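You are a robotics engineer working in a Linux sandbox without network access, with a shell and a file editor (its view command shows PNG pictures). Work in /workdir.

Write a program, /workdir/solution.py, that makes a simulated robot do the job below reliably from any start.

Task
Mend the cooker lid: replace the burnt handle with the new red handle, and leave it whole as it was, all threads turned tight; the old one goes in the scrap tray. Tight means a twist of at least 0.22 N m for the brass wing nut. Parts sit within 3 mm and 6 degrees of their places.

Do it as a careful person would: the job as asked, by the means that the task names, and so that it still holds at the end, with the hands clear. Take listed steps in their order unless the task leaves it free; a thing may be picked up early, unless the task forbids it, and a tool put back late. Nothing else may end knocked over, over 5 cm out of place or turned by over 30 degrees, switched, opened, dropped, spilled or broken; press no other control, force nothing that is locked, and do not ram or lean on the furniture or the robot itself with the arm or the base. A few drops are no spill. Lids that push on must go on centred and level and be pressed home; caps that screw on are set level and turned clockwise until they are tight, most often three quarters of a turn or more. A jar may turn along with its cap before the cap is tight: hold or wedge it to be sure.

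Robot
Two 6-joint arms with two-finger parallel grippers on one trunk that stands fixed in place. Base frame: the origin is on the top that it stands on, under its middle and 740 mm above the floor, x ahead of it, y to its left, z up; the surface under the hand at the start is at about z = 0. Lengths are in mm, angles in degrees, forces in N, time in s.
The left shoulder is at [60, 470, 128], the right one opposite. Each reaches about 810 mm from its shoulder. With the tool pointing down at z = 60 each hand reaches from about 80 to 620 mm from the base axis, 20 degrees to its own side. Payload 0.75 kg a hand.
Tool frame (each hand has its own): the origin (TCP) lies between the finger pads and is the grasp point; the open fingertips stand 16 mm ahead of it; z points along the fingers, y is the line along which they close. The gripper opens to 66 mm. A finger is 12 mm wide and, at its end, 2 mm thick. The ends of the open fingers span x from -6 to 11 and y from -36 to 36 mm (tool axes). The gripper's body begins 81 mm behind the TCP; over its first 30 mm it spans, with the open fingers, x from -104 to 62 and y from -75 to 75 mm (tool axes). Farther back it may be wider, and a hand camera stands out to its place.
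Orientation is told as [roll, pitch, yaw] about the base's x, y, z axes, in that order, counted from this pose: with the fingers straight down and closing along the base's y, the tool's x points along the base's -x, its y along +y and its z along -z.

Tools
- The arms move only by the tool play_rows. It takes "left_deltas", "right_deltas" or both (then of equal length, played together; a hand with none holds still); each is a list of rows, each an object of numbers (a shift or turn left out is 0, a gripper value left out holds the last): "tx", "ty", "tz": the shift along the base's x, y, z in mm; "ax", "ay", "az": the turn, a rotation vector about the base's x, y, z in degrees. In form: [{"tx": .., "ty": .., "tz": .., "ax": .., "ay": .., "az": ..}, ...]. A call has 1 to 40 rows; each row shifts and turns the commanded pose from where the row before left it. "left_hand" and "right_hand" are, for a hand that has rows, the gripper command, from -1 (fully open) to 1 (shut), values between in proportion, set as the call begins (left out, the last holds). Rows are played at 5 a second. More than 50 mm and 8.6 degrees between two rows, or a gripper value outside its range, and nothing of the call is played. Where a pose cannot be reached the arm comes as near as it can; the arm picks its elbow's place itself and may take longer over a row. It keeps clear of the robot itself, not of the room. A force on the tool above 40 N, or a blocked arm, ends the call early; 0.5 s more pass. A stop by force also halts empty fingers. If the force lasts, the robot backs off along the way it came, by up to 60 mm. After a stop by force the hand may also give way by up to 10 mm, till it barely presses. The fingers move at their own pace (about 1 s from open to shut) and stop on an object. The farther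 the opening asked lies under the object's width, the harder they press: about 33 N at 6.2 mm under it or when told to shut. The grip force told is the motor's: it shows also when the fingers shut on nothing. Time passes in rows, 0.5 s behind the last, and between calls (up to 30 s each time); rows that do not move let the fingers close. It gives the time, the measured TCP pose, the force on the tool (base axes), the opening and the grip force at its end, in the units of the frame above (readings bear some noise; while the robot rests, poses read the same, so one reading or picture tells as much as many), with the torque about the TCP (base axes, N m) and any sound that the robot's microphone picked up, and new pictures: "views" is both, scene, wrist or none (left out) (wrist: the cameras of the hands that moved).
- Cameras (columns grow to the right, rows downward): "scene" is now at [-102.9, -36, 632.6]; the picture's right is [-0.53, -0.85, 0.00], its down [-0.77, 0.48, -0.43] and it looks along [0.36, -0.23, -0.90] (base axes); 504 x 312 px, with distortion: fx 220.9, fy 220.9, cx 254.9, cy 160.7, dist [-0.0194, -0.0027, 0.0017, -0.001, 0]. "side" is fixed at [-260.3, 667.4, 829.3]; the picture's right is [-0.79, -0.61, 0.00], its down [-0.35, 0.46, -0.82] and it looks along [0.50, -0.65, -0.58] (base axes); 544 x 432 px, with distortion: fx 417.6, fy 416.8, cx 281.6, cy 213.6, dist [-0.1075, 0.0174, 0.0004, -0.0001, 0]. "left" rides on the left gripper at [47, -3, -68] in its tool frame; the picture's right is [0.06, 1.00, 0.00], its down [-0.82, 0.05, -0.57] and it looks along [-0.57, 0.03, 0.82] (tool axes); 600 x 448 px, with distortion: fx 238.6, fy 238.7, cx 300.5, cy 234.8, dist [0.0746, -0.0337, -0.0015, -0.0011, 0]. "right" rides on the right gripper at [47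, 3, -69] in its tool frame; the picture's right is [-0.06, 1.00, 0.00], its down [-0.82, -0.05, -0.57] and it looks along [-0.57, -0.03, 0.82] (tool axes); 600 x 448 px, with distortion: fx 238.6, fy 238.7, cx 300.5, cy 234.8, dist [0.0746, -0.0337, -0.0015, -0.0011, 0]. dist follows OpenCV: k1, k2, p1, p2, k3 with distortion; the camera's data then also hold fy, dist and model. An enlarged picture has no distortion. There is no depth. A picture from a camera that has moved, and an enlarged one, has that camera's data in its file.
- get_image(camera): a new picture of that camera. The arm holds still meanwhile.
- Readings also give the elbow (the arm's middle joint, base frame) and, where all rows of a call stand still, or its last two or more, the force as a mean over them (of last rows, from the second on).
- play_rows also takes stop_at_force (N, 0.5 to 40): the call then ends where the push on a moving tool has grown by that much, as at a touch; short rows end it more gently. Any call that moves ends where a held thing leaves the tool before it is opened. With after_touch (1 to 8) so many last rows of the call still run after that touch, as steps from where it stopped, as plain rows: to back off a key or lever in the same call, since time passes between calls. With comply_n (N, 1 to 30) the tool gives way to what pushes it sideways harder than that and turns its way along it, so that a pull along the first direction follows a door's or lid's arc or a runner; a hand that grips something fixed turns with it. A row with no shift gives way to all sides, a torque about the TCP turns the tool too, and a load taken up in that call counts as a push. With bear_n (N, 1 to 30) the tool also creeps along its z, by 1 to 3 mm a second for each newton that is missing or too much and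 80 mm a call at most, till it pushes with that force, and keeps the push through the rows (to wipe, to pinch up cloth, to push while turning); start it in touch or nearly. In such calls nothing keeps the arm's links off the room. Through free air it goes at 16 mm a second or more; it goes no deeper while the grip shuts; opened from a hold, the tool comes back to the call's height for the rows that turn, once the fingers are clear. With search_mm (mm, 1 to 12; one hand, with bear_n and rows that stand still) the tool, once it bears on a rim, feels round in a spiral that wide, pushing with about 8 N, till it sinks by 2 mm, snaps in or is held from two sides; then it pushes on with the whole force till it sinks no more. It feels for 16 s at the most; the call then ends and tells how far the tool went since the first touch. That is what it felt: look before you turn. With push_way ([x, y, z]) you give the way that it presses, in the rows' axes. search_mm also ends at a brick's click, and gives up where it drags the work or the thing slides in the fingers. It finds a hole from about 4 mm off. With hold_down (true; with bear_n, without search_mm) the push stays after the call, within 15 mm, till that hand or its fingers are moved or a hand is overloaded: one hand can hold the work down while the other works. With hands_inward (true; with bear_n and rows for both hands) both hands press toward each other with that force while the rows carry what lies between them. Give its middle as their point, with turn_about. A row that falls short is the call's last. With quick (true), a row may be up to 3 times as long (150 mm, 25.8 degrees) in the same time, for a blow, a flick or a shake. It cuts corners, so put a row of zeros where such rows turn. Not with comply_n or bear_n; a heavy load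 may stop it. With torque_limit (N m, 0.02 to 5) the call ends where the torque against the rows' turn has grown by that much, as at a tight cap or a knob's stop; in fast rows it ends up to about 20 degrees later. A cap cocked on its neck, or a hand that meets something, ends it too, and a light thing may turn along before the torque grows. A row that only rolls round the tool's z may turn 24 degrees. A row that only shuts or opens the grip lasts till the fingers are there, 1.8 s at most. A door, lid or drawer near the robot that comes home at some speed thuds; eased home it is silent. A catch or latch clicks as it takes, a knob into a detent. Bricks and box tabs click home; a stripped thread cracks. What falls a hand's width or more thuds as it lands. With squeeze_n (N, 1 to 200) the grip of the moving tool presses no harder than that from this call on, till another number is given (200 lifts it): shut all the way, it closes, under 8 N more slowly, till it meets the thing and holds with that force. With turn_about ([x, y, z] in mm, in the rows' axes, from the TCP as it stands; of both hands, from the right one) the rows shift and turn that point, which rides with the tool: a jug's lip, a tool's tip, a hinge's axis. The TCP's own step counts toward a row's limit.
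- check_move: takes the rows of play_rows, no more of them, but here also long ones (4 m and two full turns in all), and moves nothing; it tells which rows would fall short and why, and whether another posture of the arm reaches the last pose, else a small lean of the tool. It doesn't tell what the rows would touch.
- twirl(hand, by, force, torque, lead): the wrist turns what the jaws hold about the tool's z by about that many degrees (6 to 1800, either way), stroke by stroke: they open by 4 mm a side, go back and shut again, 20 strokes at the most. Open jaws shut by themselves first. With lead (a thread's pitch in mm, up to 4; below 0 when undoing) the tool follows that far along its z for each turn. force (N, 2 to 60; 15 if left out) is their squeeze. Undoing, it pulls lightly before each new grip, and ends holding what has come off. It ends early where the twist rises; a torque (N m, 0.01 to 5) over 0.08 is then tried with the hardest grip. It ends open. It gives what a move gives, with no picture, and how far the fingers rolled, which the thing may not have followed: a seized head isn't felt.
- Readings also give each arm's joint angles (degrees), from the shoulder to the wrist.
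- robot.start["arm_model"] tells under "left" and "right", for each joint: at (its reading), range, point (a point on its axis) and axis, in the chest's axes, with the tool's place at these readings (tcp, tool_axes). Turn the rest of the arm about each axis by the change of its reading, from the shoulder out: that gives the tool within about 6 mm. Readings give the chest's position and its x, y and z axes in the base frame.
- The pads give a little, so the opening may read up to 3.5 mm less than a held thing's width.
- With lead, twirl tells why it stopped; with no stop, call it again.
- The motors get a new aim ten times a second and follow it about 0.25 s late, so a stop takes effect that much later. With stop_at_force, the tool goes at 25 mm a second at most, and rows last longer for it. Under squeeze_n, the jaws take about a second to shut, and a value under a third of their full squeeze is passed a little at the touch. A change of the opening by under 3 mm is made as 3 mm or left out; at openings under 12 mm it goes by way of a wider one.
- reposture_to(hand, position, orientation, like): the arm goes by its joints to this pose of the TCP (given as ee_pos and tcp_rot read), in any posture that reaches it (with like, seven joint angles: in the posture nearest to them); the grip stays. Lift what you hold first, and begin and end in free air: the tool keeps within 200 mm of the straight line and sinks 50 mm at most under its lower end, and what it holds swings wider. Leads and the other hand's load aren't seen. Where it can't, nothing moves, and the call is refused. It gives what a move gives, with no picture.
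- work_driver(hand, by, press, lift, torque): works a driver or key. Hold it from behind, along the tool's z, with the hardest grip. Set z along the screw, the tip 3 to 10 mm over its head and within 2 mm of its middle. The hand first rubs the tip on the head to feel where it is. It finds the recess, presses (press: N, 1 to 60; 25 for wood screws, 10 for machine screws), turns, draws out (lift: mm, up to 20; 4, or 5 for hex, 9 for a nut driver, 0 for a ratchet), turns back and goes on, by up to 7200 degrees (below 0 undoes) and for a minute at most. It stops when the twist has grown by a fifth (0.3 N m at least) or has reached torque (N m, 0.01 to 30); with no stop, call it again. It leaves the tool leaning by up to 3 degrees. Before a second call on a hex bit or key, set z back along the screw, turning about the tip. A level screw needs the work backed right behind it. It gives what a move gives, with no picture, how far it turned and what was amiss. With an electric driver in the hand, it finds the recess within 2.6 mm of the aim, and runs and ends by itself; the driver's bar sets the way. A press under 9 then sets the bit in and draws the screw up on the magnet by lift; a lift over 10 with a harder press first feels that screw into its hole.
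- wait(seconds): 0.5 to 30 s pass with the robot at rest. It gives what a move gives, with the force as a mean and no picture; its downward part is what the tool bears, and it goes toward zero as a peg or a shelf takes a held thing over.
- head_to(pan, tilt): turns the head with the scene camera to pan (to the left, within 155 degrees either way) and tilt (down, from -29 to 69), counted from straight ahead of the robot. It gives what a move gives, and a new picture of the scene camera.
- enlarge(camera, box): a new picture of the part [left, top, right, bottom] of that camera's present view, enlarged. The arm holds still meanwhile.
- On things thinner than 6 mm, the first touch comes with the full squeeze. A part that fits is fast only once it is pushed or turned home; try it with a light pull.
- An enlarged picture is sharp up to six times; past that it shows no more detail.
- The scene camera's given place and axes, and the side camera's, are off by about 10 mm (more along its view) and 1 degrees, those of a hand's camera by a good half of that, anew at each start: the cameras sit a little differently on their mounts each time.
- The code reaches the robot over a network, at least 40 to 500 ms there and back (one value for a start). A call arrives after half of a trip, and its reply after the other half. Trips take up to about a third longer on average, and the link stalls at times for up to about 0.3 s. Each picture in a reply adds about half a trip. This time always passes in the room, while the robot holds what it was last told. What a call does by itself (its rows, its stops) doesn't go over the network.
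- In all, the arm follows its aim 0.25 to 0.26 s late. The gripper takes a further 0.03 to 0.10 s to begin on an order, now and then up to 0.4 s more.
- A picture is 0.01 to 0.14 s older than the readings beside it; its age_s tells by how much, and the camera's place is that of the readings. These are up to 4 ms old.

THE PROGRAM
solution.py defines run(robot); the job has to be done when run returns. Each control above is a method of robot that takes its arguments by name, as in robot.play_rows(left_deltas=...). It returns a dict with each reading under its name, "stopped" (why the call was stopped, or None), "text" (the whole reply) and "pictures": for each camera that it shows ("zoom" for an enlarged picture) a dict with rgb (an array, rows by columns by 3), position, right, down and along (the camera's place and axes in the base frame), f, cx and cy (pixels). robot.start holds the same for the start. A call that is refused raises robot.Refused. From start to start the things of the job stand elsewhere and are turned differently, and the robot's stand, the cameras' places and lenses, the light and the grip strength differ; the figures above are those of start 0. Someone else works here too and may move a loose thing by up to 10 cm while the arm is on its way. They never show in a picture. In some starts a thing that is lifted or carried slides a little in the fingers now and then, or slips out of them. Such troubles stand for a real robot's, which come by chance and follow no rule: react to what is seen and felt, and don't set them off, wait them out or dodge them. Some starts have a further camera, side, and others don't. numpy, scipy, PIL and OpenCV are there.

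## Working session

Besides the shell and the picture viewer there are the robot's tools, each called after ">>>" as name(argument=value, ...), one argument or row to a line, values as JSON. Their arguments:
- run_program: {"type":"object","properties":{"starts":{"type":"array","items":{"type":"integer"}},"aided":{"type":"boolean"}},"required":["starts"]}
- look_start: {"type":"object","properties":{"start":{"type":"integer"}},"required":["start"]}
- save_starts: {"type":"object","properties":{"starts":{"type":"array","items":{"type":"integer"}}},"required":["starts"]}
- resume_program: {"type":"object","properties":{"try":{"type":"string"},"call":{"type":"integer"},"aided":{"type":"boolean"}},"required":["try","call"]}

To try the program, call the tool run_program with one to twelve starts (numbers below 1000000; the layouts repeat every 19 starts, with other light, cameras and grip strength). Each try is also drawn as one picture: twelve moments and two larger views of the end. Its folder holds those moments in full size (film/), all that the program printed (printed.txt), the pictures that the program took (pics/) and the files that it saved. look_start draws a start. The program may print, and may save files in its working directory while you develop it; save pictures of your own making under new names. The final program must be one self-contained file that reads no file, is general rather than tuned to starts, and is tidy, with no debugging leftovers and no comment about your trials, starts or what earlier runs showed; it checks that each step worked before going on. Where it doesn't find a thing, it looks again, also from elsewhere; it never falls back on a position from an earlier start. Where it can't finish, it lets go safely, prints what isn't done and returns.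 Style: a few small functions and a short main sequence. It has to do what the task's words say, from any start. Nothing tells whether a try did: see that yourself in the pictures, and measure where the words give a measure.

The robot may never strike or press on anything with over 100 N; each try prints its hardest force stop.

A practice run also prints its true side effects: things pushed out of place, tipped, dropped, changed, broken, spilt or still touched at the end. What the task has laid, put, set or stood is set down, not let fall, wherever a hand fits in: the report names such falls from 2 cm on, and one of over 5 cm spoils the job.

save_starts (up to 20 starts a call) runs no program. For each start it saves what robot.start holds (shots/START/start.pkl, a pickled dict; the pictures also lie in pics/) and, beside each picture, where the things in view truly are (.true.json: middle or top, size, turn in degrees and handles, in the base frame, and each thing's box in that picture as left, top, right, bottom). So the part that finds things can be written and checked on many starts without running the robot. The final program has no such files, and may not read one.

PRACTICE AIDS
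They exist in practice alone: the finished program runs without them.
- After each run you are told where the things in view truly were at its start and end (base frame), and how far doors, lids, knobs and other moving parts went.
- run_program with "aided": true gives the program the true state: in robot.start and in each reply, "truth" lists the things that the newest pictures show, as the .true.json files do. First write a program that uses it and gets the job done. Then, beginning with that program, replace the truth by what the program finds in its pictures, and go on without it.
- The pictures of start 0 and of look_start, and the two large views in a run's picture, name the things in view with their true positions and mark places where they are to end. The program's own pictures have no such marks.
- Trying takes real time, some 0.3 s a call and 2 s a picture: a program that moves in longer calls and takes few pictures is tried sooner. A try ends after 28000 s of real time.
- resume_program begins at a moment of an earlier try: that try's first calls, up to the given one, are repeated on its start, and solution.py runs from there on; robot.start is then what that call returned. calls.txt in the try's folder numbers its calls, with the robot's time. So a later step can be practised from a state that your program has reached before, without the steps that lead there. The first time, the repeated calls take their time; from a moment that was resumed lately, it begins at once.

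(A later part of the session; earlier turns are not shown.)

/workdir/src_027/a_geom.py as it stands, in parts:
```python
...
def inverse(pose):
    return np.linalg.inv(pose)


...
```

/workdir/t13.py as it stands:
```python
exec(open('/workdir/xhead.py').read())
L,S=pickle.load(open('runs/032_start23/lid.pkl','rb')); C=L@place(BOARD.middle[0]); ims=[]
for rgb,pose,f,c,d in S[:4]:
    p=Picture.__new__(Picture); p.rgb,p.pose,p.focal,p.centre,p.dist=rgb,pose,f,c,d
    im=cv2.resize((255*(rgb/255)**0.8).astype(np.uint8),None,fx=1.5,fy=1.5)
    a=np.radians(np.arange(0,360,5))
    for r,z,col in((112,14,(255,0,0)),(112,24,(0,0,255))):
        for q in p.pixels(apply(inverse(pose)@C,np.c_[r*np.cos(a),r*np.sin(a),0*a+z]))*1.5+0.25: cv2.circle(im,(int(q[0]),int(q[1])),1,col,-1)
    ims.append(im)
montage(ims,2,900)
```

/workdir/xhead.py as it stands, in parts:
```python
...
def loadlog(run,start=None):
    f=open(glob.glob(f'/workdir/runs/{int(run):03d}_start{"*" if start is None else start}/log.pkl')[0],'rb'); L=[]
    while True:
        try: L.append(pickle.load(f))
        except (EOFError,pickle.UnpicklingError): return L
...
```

View /workdir/pics/m.png

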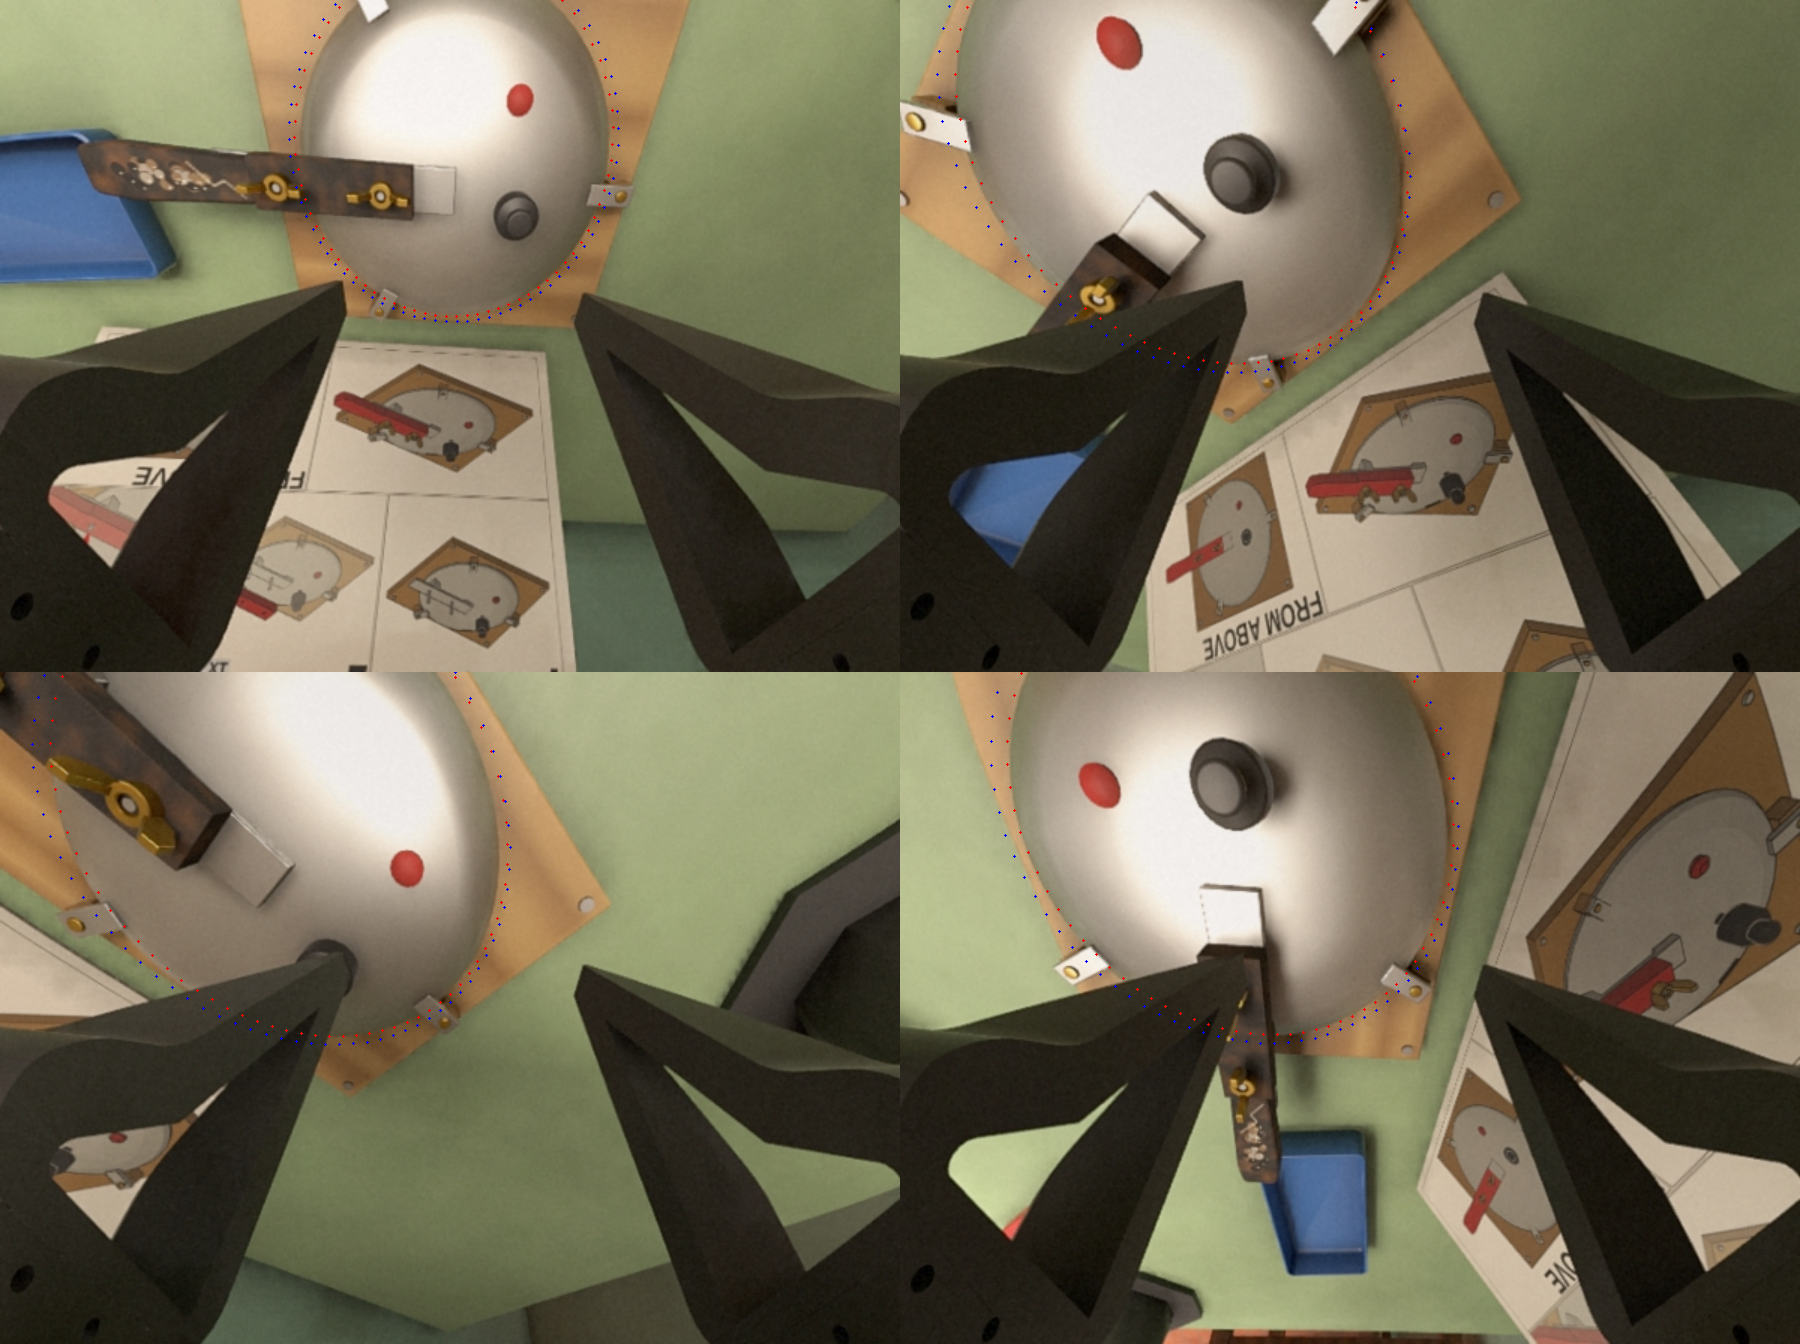

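```bash
cd /workdir; cat >> t13.py <<'EOF'
def back(k,px,z):
    rgb,pose,f,c,d=S[k]; u=cv2.undistortPoints(np.array([[px]],float)/1.5,np.array([[f[0],0,c[0]],[0,f[1],c[1]],[0,0,1]]),np.array(d))[0,0]
    T=inverse(L)@pose; r=T[:3,:3]@np.r_[u,1]; p=T[:3,3]+r*(z-T[2,3])/r[2]; q=p-[BOARD.middle[0],0,0]
    return p.round(0),np.hypot(*q[:2]).round(0),np.degrees(np.arctan2(q[1],q[0])).round(0)
for z in(26,30,34):
    print(z,'screw1',back(0,(621,196),z),back(1,(1268-900,381),z),back(2,(444,1021-672),z))
    print(z,'screw2',back(0,(379,311),z),back(1,(915-900,121),z),back(2,(77,923-672),z),back(3,(1071-900,971-672),z))
for z in(55,62,70,78): print(z,'valve',back(0,(516,216),z),back(1,(1238-900,178),z),back(3,(1222-900,787-672),z))
print('bracket',back(3,(1202-900,886-672),50),back(3,(1262-900,888-672),50))
R=loadlog(32,23)[0]['r']; print(R['arm_model']['right']['range'])
EOF
python3 t13.py; python3 - <<'EOF'
import cv2,numpy as np
a=cv2.imread('/workdir/start0/pics/000_side.png'); b=cv2.imread('/workdir/start0/pics/000_scene.png')
a=cv2.resize(a,None,fx=1.6,fy=1.6); b=cv2.resize(b,(int(b.shape[1]*a.shape[0]/b.shape[0]),a.shape[0]))
cv2.imwrite('/workdir/pics/m.png',np.hstack([a,b]))
EOF
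```

```text
26 screw1 (array([-165.,    1.,   26.]), np.float64(120.0), np.float64(179.0)) (array([ 18., 103.,  26.]), np.float64(121.0), np.float64(59.0)) (array([-164.,    3.,   26.]), np.float64(119.0), np.float64(179.0))
26 screw2 (array([ 14., 104.,  26.]), np.float64(120.0), np.float64(60.0)) (array([  19., -105.,   26.]), np.float64(123.0), np.float64(-59.0)) (array([ 16., 107.,  26.]), np.float64(123.0), np.float64(61.0)) (array([  17., -107.,   26.]), np.float64(123.0), np.float64(-60.0))
30 screw1 (array([-163.,    0.,   30.]), np.float64(118.0), np.float64(180.0)) (array([ 15., 101.,  30.]), np.float64(118.0), np.float64(59.0)) (array([-162.,    1.,   30.]), np.float64(117.0), np.float64(180.0))
30 screw2 (array([ 13., 102.,  30.]), np.float64(117.0), np.float64(60.0)) (array([  16., -103.,   30.]), np.float64(120.0), np.float64(-59.0)) (array([ 14., 103.,  30.]), np.float64(119.0), np.float64(60.0)) (array([  15., -103.,   30.]), np.float64(120.0), np.float64(-60.0))
34 screw1 (array([-161.,   -0.,   34.]), np.float64(116.0), np.float64(-180.0)) (array([ 12., 100.,  34.]), np.float64(115.0), np.float64(60.0)) (array([-160.,   -1.,   34.]), np.float64(115.0), np.float64(-179.0))
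34 screw2 (array([ 13., 100.,  34.]), np.float64(115.0), np.float64(60.0)) (array([  13., -100.,   34.]), np.float64(116.0), np.float64(-60.0)) (array([12., 99., 34.]), np.float64(115.0), np.float64(60.0)) (array([  13., -100.,   34.]), np.float64(116.0), np.float64(-60.0))
55 valve (array([-87.,  11.,  55.]), np.float64(43.0), np.float64(165.0)) (array([-81.,   9.,  55.]), np.float64(37.0), np.float64(166.0)) (array([-84.,   4.,  55.]), np.float64(39.0), np.float64(174.0))
62 valve (array([-85.,   9.,  62.]), np.float64(41.0), np.float64(167.0)) (array([-83.,  10.,  62.]), np.float64(40.0), np.float64(166.0)) (array([-85.,   6.,  62.]), np.float64(40.0), np.float64(171.0))
70 valve (array([-84.,   7.,  70.]), np.float64(40.0), np.float64(169.0)) (array([-86.,  10.,  70.]), np.float64(42.0), np.float64(166.0)) (array([-85.,   9.,  70.]), np.float64(41.0), np.float64(168.0))
78 valve (array([-82.,   5.,  78.]), np.float64(38.0), np.float64(172.0)) (array([-88.,  11.,  78.]), np.float64(45.0), np.float64(166.0)) (array([-85.,  11.,  78.]), np.float64(42.0), np.float64(165.0))
bracket (array([-45., -12.,  50.]), np.float64(12.0), np.float64(-91.0)) (array([-46.,  15.,  50.]), np.float64(15.0), np.float64(95.0))
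[[-175.0, 175.0], [-104.0, 70.0], [0.0, 0.0], [2.0, 178.0], [-175.0, 175.0], [-105.0, 126.0], [-175.0, 175.0]]
```

View /workdir/pics/m.png

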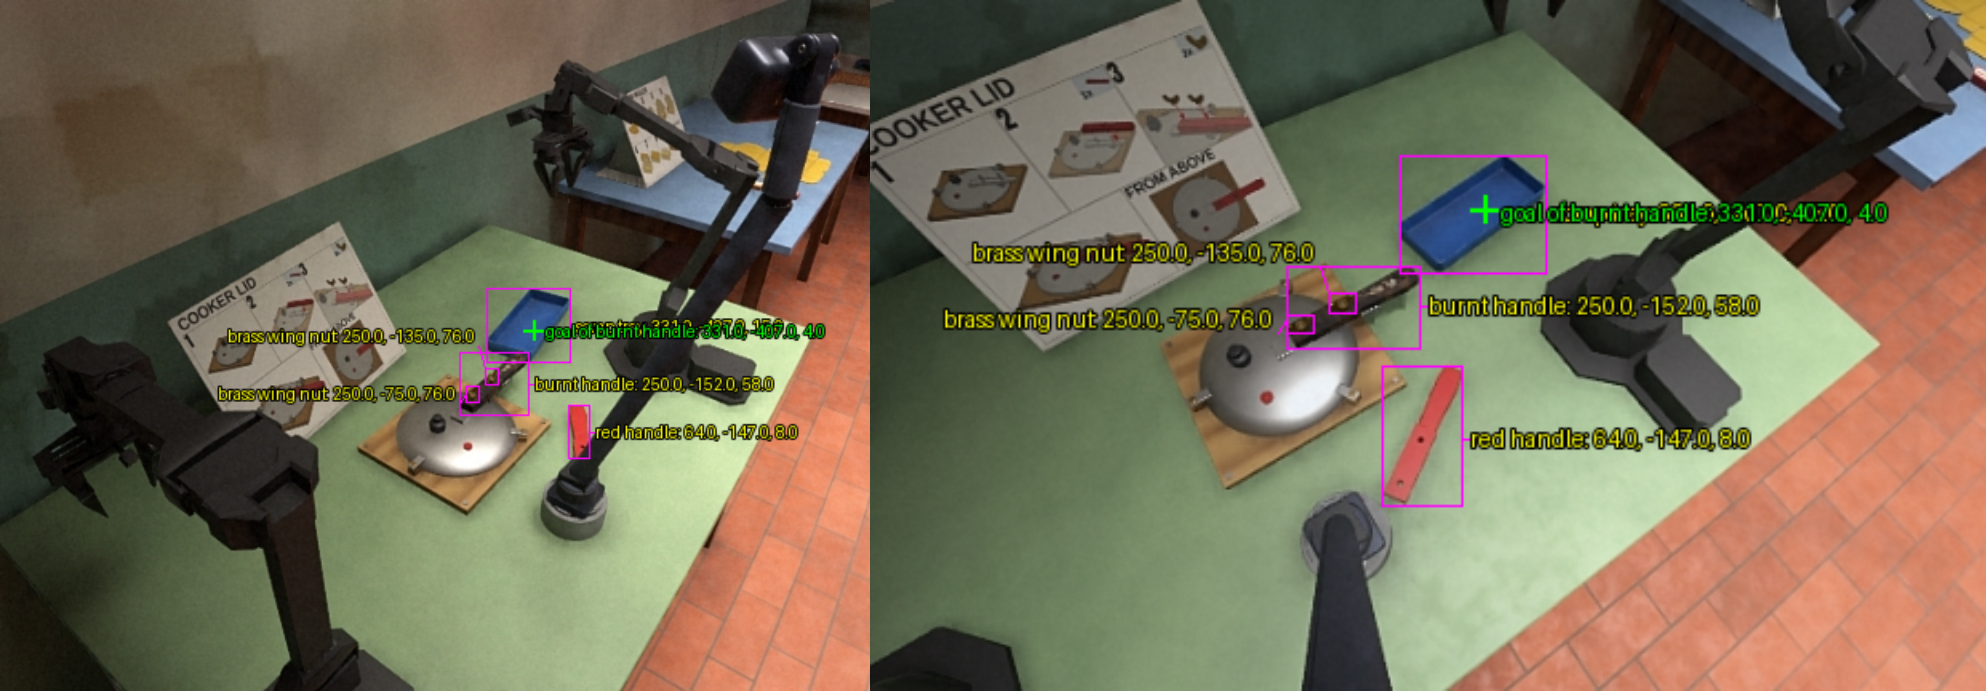

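```bash
cd /workdir; ls; wc -l src/*; cat xhead.py; cat src/a_geom.py src/b_vision.py
```

```text
__pycache__
ba0.py
ba1.pkl
ba1.py
dev.py
devlog.py
f1.py
fr.pkl
g_f.py
g_h.py
g_l.pkl
g_l.py
geo.py
k1.py
k2.py
k3.py
k4.py
k5.py
k6.py
k7.py
k8.py
kin.py
lay.py
lm.py
mont.py
pics
plot.py
runs
shots
solution.py
src
src_017
src_027
src_old
start0
state_hover.pkl
state_hub.pkl
state_off.pkl
state_s0.pkl
state_s1.pkl
state_s10.pkl
state_s11.pkl
state_s2.pkl
state_s3.pkl
state_s4.pkl
state_s5.pkl
state_s6.pkl
state_s7.pkl
state_s8.pkl
state_s9.pkl
state_tips.pkl
summ.py
t10.py
t11.py
t12.py
t13.py
t2.py
t3.py
t4.py
t5.py
t6.py
t7.py
t8.py
t9.py
t_find.py
v.py
vis.py
xhead.py
   64 src/a_geom.py
  159 src/b_vision.py
   71 src/c_shapes.py
  258 src/d_arm.py
  160 src/e_find.py
  259 src/f_task.py
   71 src/g_job.py
 1042 total
import sys,glob,pickle,os,time; sys.path.insert(0,'/workdir')
import numpy as np
np.set_printoptions(precision=2,suppress=True,linewidth=200)
ROBOT=[None]; OUT=[open('dbg.txt','w') if '/runs/' in os.getcwd() else sys.stdout]
def debug(*a):
    r=ROBOT[0]
    print('#%d'%(r.n if r else 0),*[round(float(x),2) if isinstance(x,(float,np.floating)) else x for x in a],flush=True,file=OUT[0])
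for f in sorted(glob.glob('/workdir/src/[a-z]_*.py')): exec(compile(open(f).read(),f,'exec'),globals())
from devlog import Logged
def tool(point,yaw): return place(*point,yaw)@DOWN
def truth(robot,names=('nut',)):
    r=robot.get_image(camera='scene')
    debug('truth',[(t['centre'],t['yaw'],t['tilt']) for t in r.get('truth',[]) if any(n in t['name'] for n in names) and 'centre' in t])
def loadlog(run,start=None):
    f=open(glob.glob(f'/workdir/runs/{int(run):03d}_start{"*" if start is None else start}/log.pkl')[0],'rb'); L=[]
    while True:
        try: L.append(pickle.load(f))
        except (EOFError,pickle.UnpicklingError): return L
class Replay:
    Refused=RuntimeError
    def __init__(s,L,n=0): s.L=L; s.start=L[0]['r']; s.n=n
    def __getattr__(s,name):
        def call(**kw):
            s.n+=1; e=s.L[s.n]; assert e['name']==name,(s.n,name,e['name']); return e['r']
        return call
def overlay(views,reach=1.5,gamma=0.7):
    ims={}
    for v in views:
        p=v[0]; im=ims.setdefault(id(p),np.ascontiguousarray((255*(p.rgb/255)**gamma).astype(np.uint8)))
        pts,px,nm,good=match(*v,reach); at=p.pixels(apply(v[2],pts)) if len(pts) else []
        for x,y,g in zip(at,px,good): cv2.circle(im,(int(round(x[0])),int(round(x[1]))),1,(0,255,0) if g and size(x-y)<1.5 else (255,0,255),-1)
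    return list(ims.values())
FITS=[]
def spy():
    global fit
    plain=fit
    def fit(guess,spread,views,reaches):
        out=plain(guess,spread,views,reaches); FITS.append((overlay(views(np.array(guess,float))),overlay(views(out[0])))); return out
from lm import montage
def keep(job,name):
    feats={id(v):k for k,v in globals().items() if isinstance(v,Feature)}
    parts=lambda j:dict(lid=j.lid,tray=j.tray,old=j.old,new=j.new,a=j.nuts[0],b=j.nuts[1])
    P=parts(job)
    st=dict(parts={k:{a:v for a,v in p.__dict__.items() if a not in('name','features','focus','span','turns')} for k,p in P.items()})
    st['arms']={s:{k:getattr(a,k) for k in a.__dict__ if k not in('robot','view','reply','load','landmarks')} for s,a in job.arms.items()}
    st['load']={s:[k for k,p in P.items() if p is a.load] for s,a in job.arms.items()}
    st['locked']={s:bool(a.landmarks) for s,a in job.arms.items()}
    st['active']=job.active and job.active.side; st['start']=START[0]; st['n']=job.robot.n
    pickle.dump(st,open(f'state_{name}.pkl','wb')); debug('KEPT',name,'call',job.robot.n,'t',job.robot.time)
START=[None]
def restore(robot,run,name):
    st=pickle.load(open(f'/workdir/runs/{run}/state_{name}.pkl','rb'))
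    robot.start=START[0]=st['start']; job=Job(robot); robot.n=st['n']
    job.nuts=[Nut(n+' wing nut',TCP) for n in ('inner','outer')]
    P=dict(lid=job.lid,tray=job.tray,old=job.old,new=job.new,a=job.nuts[0],b=job.nuts[1])
    for k,d in st['parts'].items(): P[k].__dict__.update(d)
    for s,a in job.arms.items():
        a.__dict__.update(st['arms'][s]); a.load=P[st['load'][s][0]] if st['load'][s] else None
        if st['locked'][s]: a.landmarks=[(f,job.lid.pose) for f in job.lid.features+SCREWS]
    job.active=st['active'] and job.arms[st['active']]
    return job
def begin(robot,run=None,name=None):
    robot=ROBOT[0]=Logged(robot)
    if run is None: START[0]=robot.start; return Job(robot)
    job=restore(robot,run,name)
    r=robot.wait(seconds=0.5)
    for a in job.arms.values(): a.note(r)
    return job
from itertools import product

import cv2
import numpy as np
from scipy.ndimage import gaussian_filter1d, map_coordinates
from scipy.spatial import ConvexHull
from scipy.spatial.transform import Rotation

# ---------------------------------------------------------------- poses (4 x 4, mm and degrees)


def frame(shift=(0, 0, 0), turn=(0, 0, 0)):
    """The pose with this origin and this rotation vector."""
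    pose = np.eye(4)
    pose[:3, :3] = cv2.Rodrigues(np.radians(np.asarray(turn, float)))[0]
    pose[:3, 3] = shift
    return pose


def place(x=0.0, y=0.0, z=0.0, yaw=0.0):
    return frame((x, y, z), (0, 0, yaw))


def inverse(pose):
    return np.linalg.inv(pose)


def apply(pose, points):
    return np.asarray(points, float) @ pose[:3, :3].T + pose[:3, 3]


def gap(pose, goal):
    """The shift and the rotation vector that take a pose to a goal, in the outer axes."""
    turn = Rotation.from_matrix(goal[:3, :3] @ pose[:3, :3].T).as_rotvec(degrees=True)
    return np.r_[goal[:3, 3] - pose[:3, 3], turn]


def nudged(pose, step):
    """The pose after a step such as gap returns."""
    moved = frame(pose[:3, 3] + step[:3], step[3:])
    moved[:3, :3] = moved[:3, :3] @ pose[:3, :3]
    return moved


def raised(pose, height):
    return place(z=height) @ pose


def yaw_of(pose):
    return np.degrees(np.arctan2(pose[1, 0], pose[0, 0]))


def tilt_of(pose):
    return np.degrees(np.arccos(min(1.0, abs(pose[2, 2]))))


def wrap(angle, period=360.0):
    return (angle + period / 2) % period - period / 2


def size(vector):
    return float(np.linalg.norm(vector))


# ---------------------------------------------------------------- fitting shapes to pictures


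class Solid:
    """A convex body."""

    def __init__(self, corners):
        hull = ConvexHull(np.asarray(corners, float))
        self.corners, self.planes = hull.points, hull.equations
        pairs = [(a, b) for a, row in enumerate(hull.neighbors) for b in row if a < b]
        self.faces = np.array(pairs)
        self.edges = hull.points[[np.intersect1d(*hull.simplices[[a, b]]) for a, b in pairs]]

    def rim(self, eye, spacing):
        """Points on the outline seen from the eye, with the outward direction at each."""
        facing = self.planes[:, :3] @ eye + self.planes[:, 3] > 0
        ends = self.edges[facing[self.faces[:, 0]] != facing[self.faces[:, 1]]]
        along = ends[:, 1] - ends[:, 0]
        counts = np.round(np.linalg.norm(along, axis=1) / spacing + 0.3).astype(int)
        which = np.repeat(np.arange(len(ends)), counts)
        share = (np.arange(len(which)) - np.r_[0, np.cumsum(counts)][which] + 0.5) / counts[which]
        points = ends[which, 0] + along[which] * share[:, None]
        out = np.cross(along[which], points - eye)
        out *= np.sign(np.sum(out * (points - self.corners.mean(0)), 1))[:, None]
        return points, out / np.linalg.norm(out, axis=1)[:, None]

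    def covers(self, eye, points, depth=np.inf, margin=0.0):
        """Which sight lines to the points meet the body, within depth times their length."""
        rate = (points - eye) @ self.planes[:, :3].T
        at = (margin - self.planes[:, :3] @ eye - self.planes[:, 3]) / np.where(rate == 0, 1e-9, rate)
        enter = np.where(rate < 0, at, 0).max(1)
        return (enter < np.where(rate >= 0, at, np.inf).min(1)) & (enter < depth)


class Feature:
    """Bodies whose common outline, above a floor, shows as a step of at least `contrast` in a mix of log colours."""

    def __init__(self, solids, mix, contrast, spacing, floor=-np.inf):
        self.solids, self.mix, self.contrast, self.spacing, self.floor = solids, np.array(mix), contrast, spacing, floor
        corners = np.vstack([solid.corners for solid in solids])
        self.middle, self.half = (corners.max(0) + corners.min(0)) / 2, np.ptp(corners, axis=0) / 2

    def rim(self, eye):
        found = []
        for solid in self.solids:
            points, out = solid.rim(eye, self.spacing)
            free = points[:, 2] > self.floor
            for other in self.solids:
                if other is not solid:
                    free &= ~other.covers(eye, points, margin=0.3 * self.spacing)
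            found.append(np.c_[points, out][free])
        return np.hsplit(np.vstack(found), 2)


class Picture:
    """A camera's picture with its lens; points are given in the camera's own axes."""

    def __init__(self, data):
        self.rgb = data["rgb"].astype(np.float32)
        self.focal = np.array([data["f"], data.get("fy", data["f"])])
        self.centre = np.array([data["cx"], data["cy"]])
        self.dist = data.get("dist", np.zeros(5))
        self.size = np.array(self.rgb.shape[1::-1])
        self.pose = frame(data["position"])
        axes = np.column_stack([data["right"], data["down"], data["along"]])
        self.pose[:3, :3] = Rotation.from_matrix(axes).as_matrix()

    def pixels(self, points):
        """Where the points show; those far outside the field land outside the picture."""
        k1, k2, p1, p2, k3 = self.dist
        x, y = (points[:, :2] / np.maximum(points[:, 2:], 1.0)).T
        r2 = np.minimum(x * x + y * y, 2.6)
        gain = 1 + r2 * (k1 + r2 * (k2 + r2 * k3))
        bent = np.c_[x * gain + 2 * p1 * x * y + p2 * (r2 + 2 * x * x),
                     y * gain + 2 * p2 * x * y + p1 * (r2 + 2 * y * y)]
        return bent * self.focal + self.centre

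    def shows(self, pixels, border=3):
        return np.all((pixels > border) & (pixels < self.size - 1 - border), axis=-1)

    def box(self, point, span):
        """The part of the picture that shows a span in mm round a point."""
        half = np.clip(span / 2 * self.focal[0] / max(point[2], 1.0) / self.size[0], 0.085, 0.49) * self.size
        middle = np.clip(self.pixels(point[None])[0], half, self.size - half)
        return np.r_[middle - half, middle + half].round().astype(int).tolist()

    def edges(self, pixels, normals, feature, reach):
        """The offset to the feature's best edge along each normal, and whether there is one."""
        steps = np.arange(-reach - 5, reach + 5.1, 0.5)
        across = normals[:, None, ::-1] * [1, -1] * np.array([-1.0, 0, 1])[:, None]
        probes = ((pixels[:, None] + across)[:, None] + normals[:, None, None] * steps[:, None, None]).T[::-1]
        colours = np.stack([map_coordinates(plane, probes, order=1, mode="nearest").mean(0).T
                            for plane in self.rgb.transpose(2, 0, 1)], axis=2)
        drop = -8 * gaussian_filter1d(np.log(colours + 10) @ feature.mix, 2.2, axis=1, order=1)
        peaks = (drop > feature.contrast) & (drop >= np.roll(drop, 1, 1)) & (drop >= np.roll(drop, -1, 1))
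        merit = peaks * (abs(steps) <= reach) * np.minimum(drop, 3 * feature.contrast) * (1 - 0.5 * abs(steps) / reach)
        best = np.clip(merit.argmax(1), 7, len(steps) - 8)
        near = colours[np.arange(len(best))[:, None], best[:, None] + np.arange(-6, 7)]
        change = np.maximum(np.einsum("nsc,nc->ns", np.diff(near, axis=1), near[:, -2] - near[:, 1]), 1e-6) ** 2
        return steps[best] + change @ np.arange(-2.75, 3, 0.5) / change.sum(1), merit.max(1) > 0


def match(picture, feature, pose, hiding, reach):
    """Outline points of a feature at this pose, their edge pixels and normals, and which were found.

    The pose and those of the hiding bodies are in the camera's axes; reach is in mm.
    """
    points, out = feature.rim(inverse(pose)[:3, 3])
    seen = apply(pose, points)
    pixels = picture.pixels(seen)
    free = picture.shows(pixels) & (seen[:, 2] > 20)
    for solid, at in hiding:
        back = inverse(at)
        free &= ~solid.covers(back[:3, 3], apply(back, seen), depth=0.995, margin=0.7)
    points, out, seen, pixels = points[free], out[free], seen[free], pixels[free]
    if not len(points):
        return points, pixels, pixels, np.zeros(0, bool)
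    along = picture.pixels(seen + 1e-4 * np.cross(out @ pose[:3, :3].T, seen)) - pixels
    normals = along[:, ::-1] * [1, -1] / np.linalg.norm(along, axis=1)[:, None]
    normals *= np.sign(np.sum((picture.pixels(apply(pose, points + 0.1 * out)) - pixels) * normals, 1))[:, None]
    reach = np.clip(reach * picture.focal[0] / np.median(seen[:, 2]), 2.5, 45)
    offset, good = picture.edges(pixels, normals, feature, reach)
    return points, pixels + normals * offset[:, None], normals, good


def fit(guess, spread, views, reaches):
    """Adjust numbers with a prior covariance until the views' outlines lie on the pictures' edges.

    views(numbers) lists (picture, feature, pose, hiding). Returns the numbers, their covariance
    and, for each view, how many outline points lie on an edge and how many are in sight.
    """
    numbers, prior = np.array(guess, float), np.linalg.inv(spread)
    for reach in reaches:
        matches = [match(*view, reach) for view in views(numbers)]

        def misfit(trial):
            return np.concatenate([
                np.sum((picture.pixels(apply(pose, points)) - pixels) * normals, 1)
                for (picture, _, pose, _), (points, pixels, normals, _) in zip(views(trial), matches)])

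        good = np.concatenate([found[3] for found in matches])
        error = misfit(numbers)
        slopes = np.column_stack([(misfit(numbers + 0.01 * unit) - error) / 0.01 for unit in np.eye(len(numbers))])
        step = np.zeros(len(numbers))
        for _ in range(12):
            left = error + slopes @ step
            scale = max(0.6, 1.5 * np.median(abs(left[good]))) if good.any() else 1.0
            weights = good / (scale ** 2 + left ** 2) / 4
            known = slopes.T @ (slopes * weights[:, None]) + prior
            step = -np.linalg.solve(known, slopes.T @ (weights * error) + prior @ (numbers - guess))
        numbers += step
    hits = np.split(good & (abs(error + slopes @ step) < 1.5), np.cumsum([len(found[3]) for found in matches])[:-1])
    return numbers, np.linalg.inv(known), np.array([(hit.sum(), len(hit)) for hit in hits])


def share(hits):
    return np.sum(hits[..., 0]) / max(np.sum(hits[..., 1]), 5)
```

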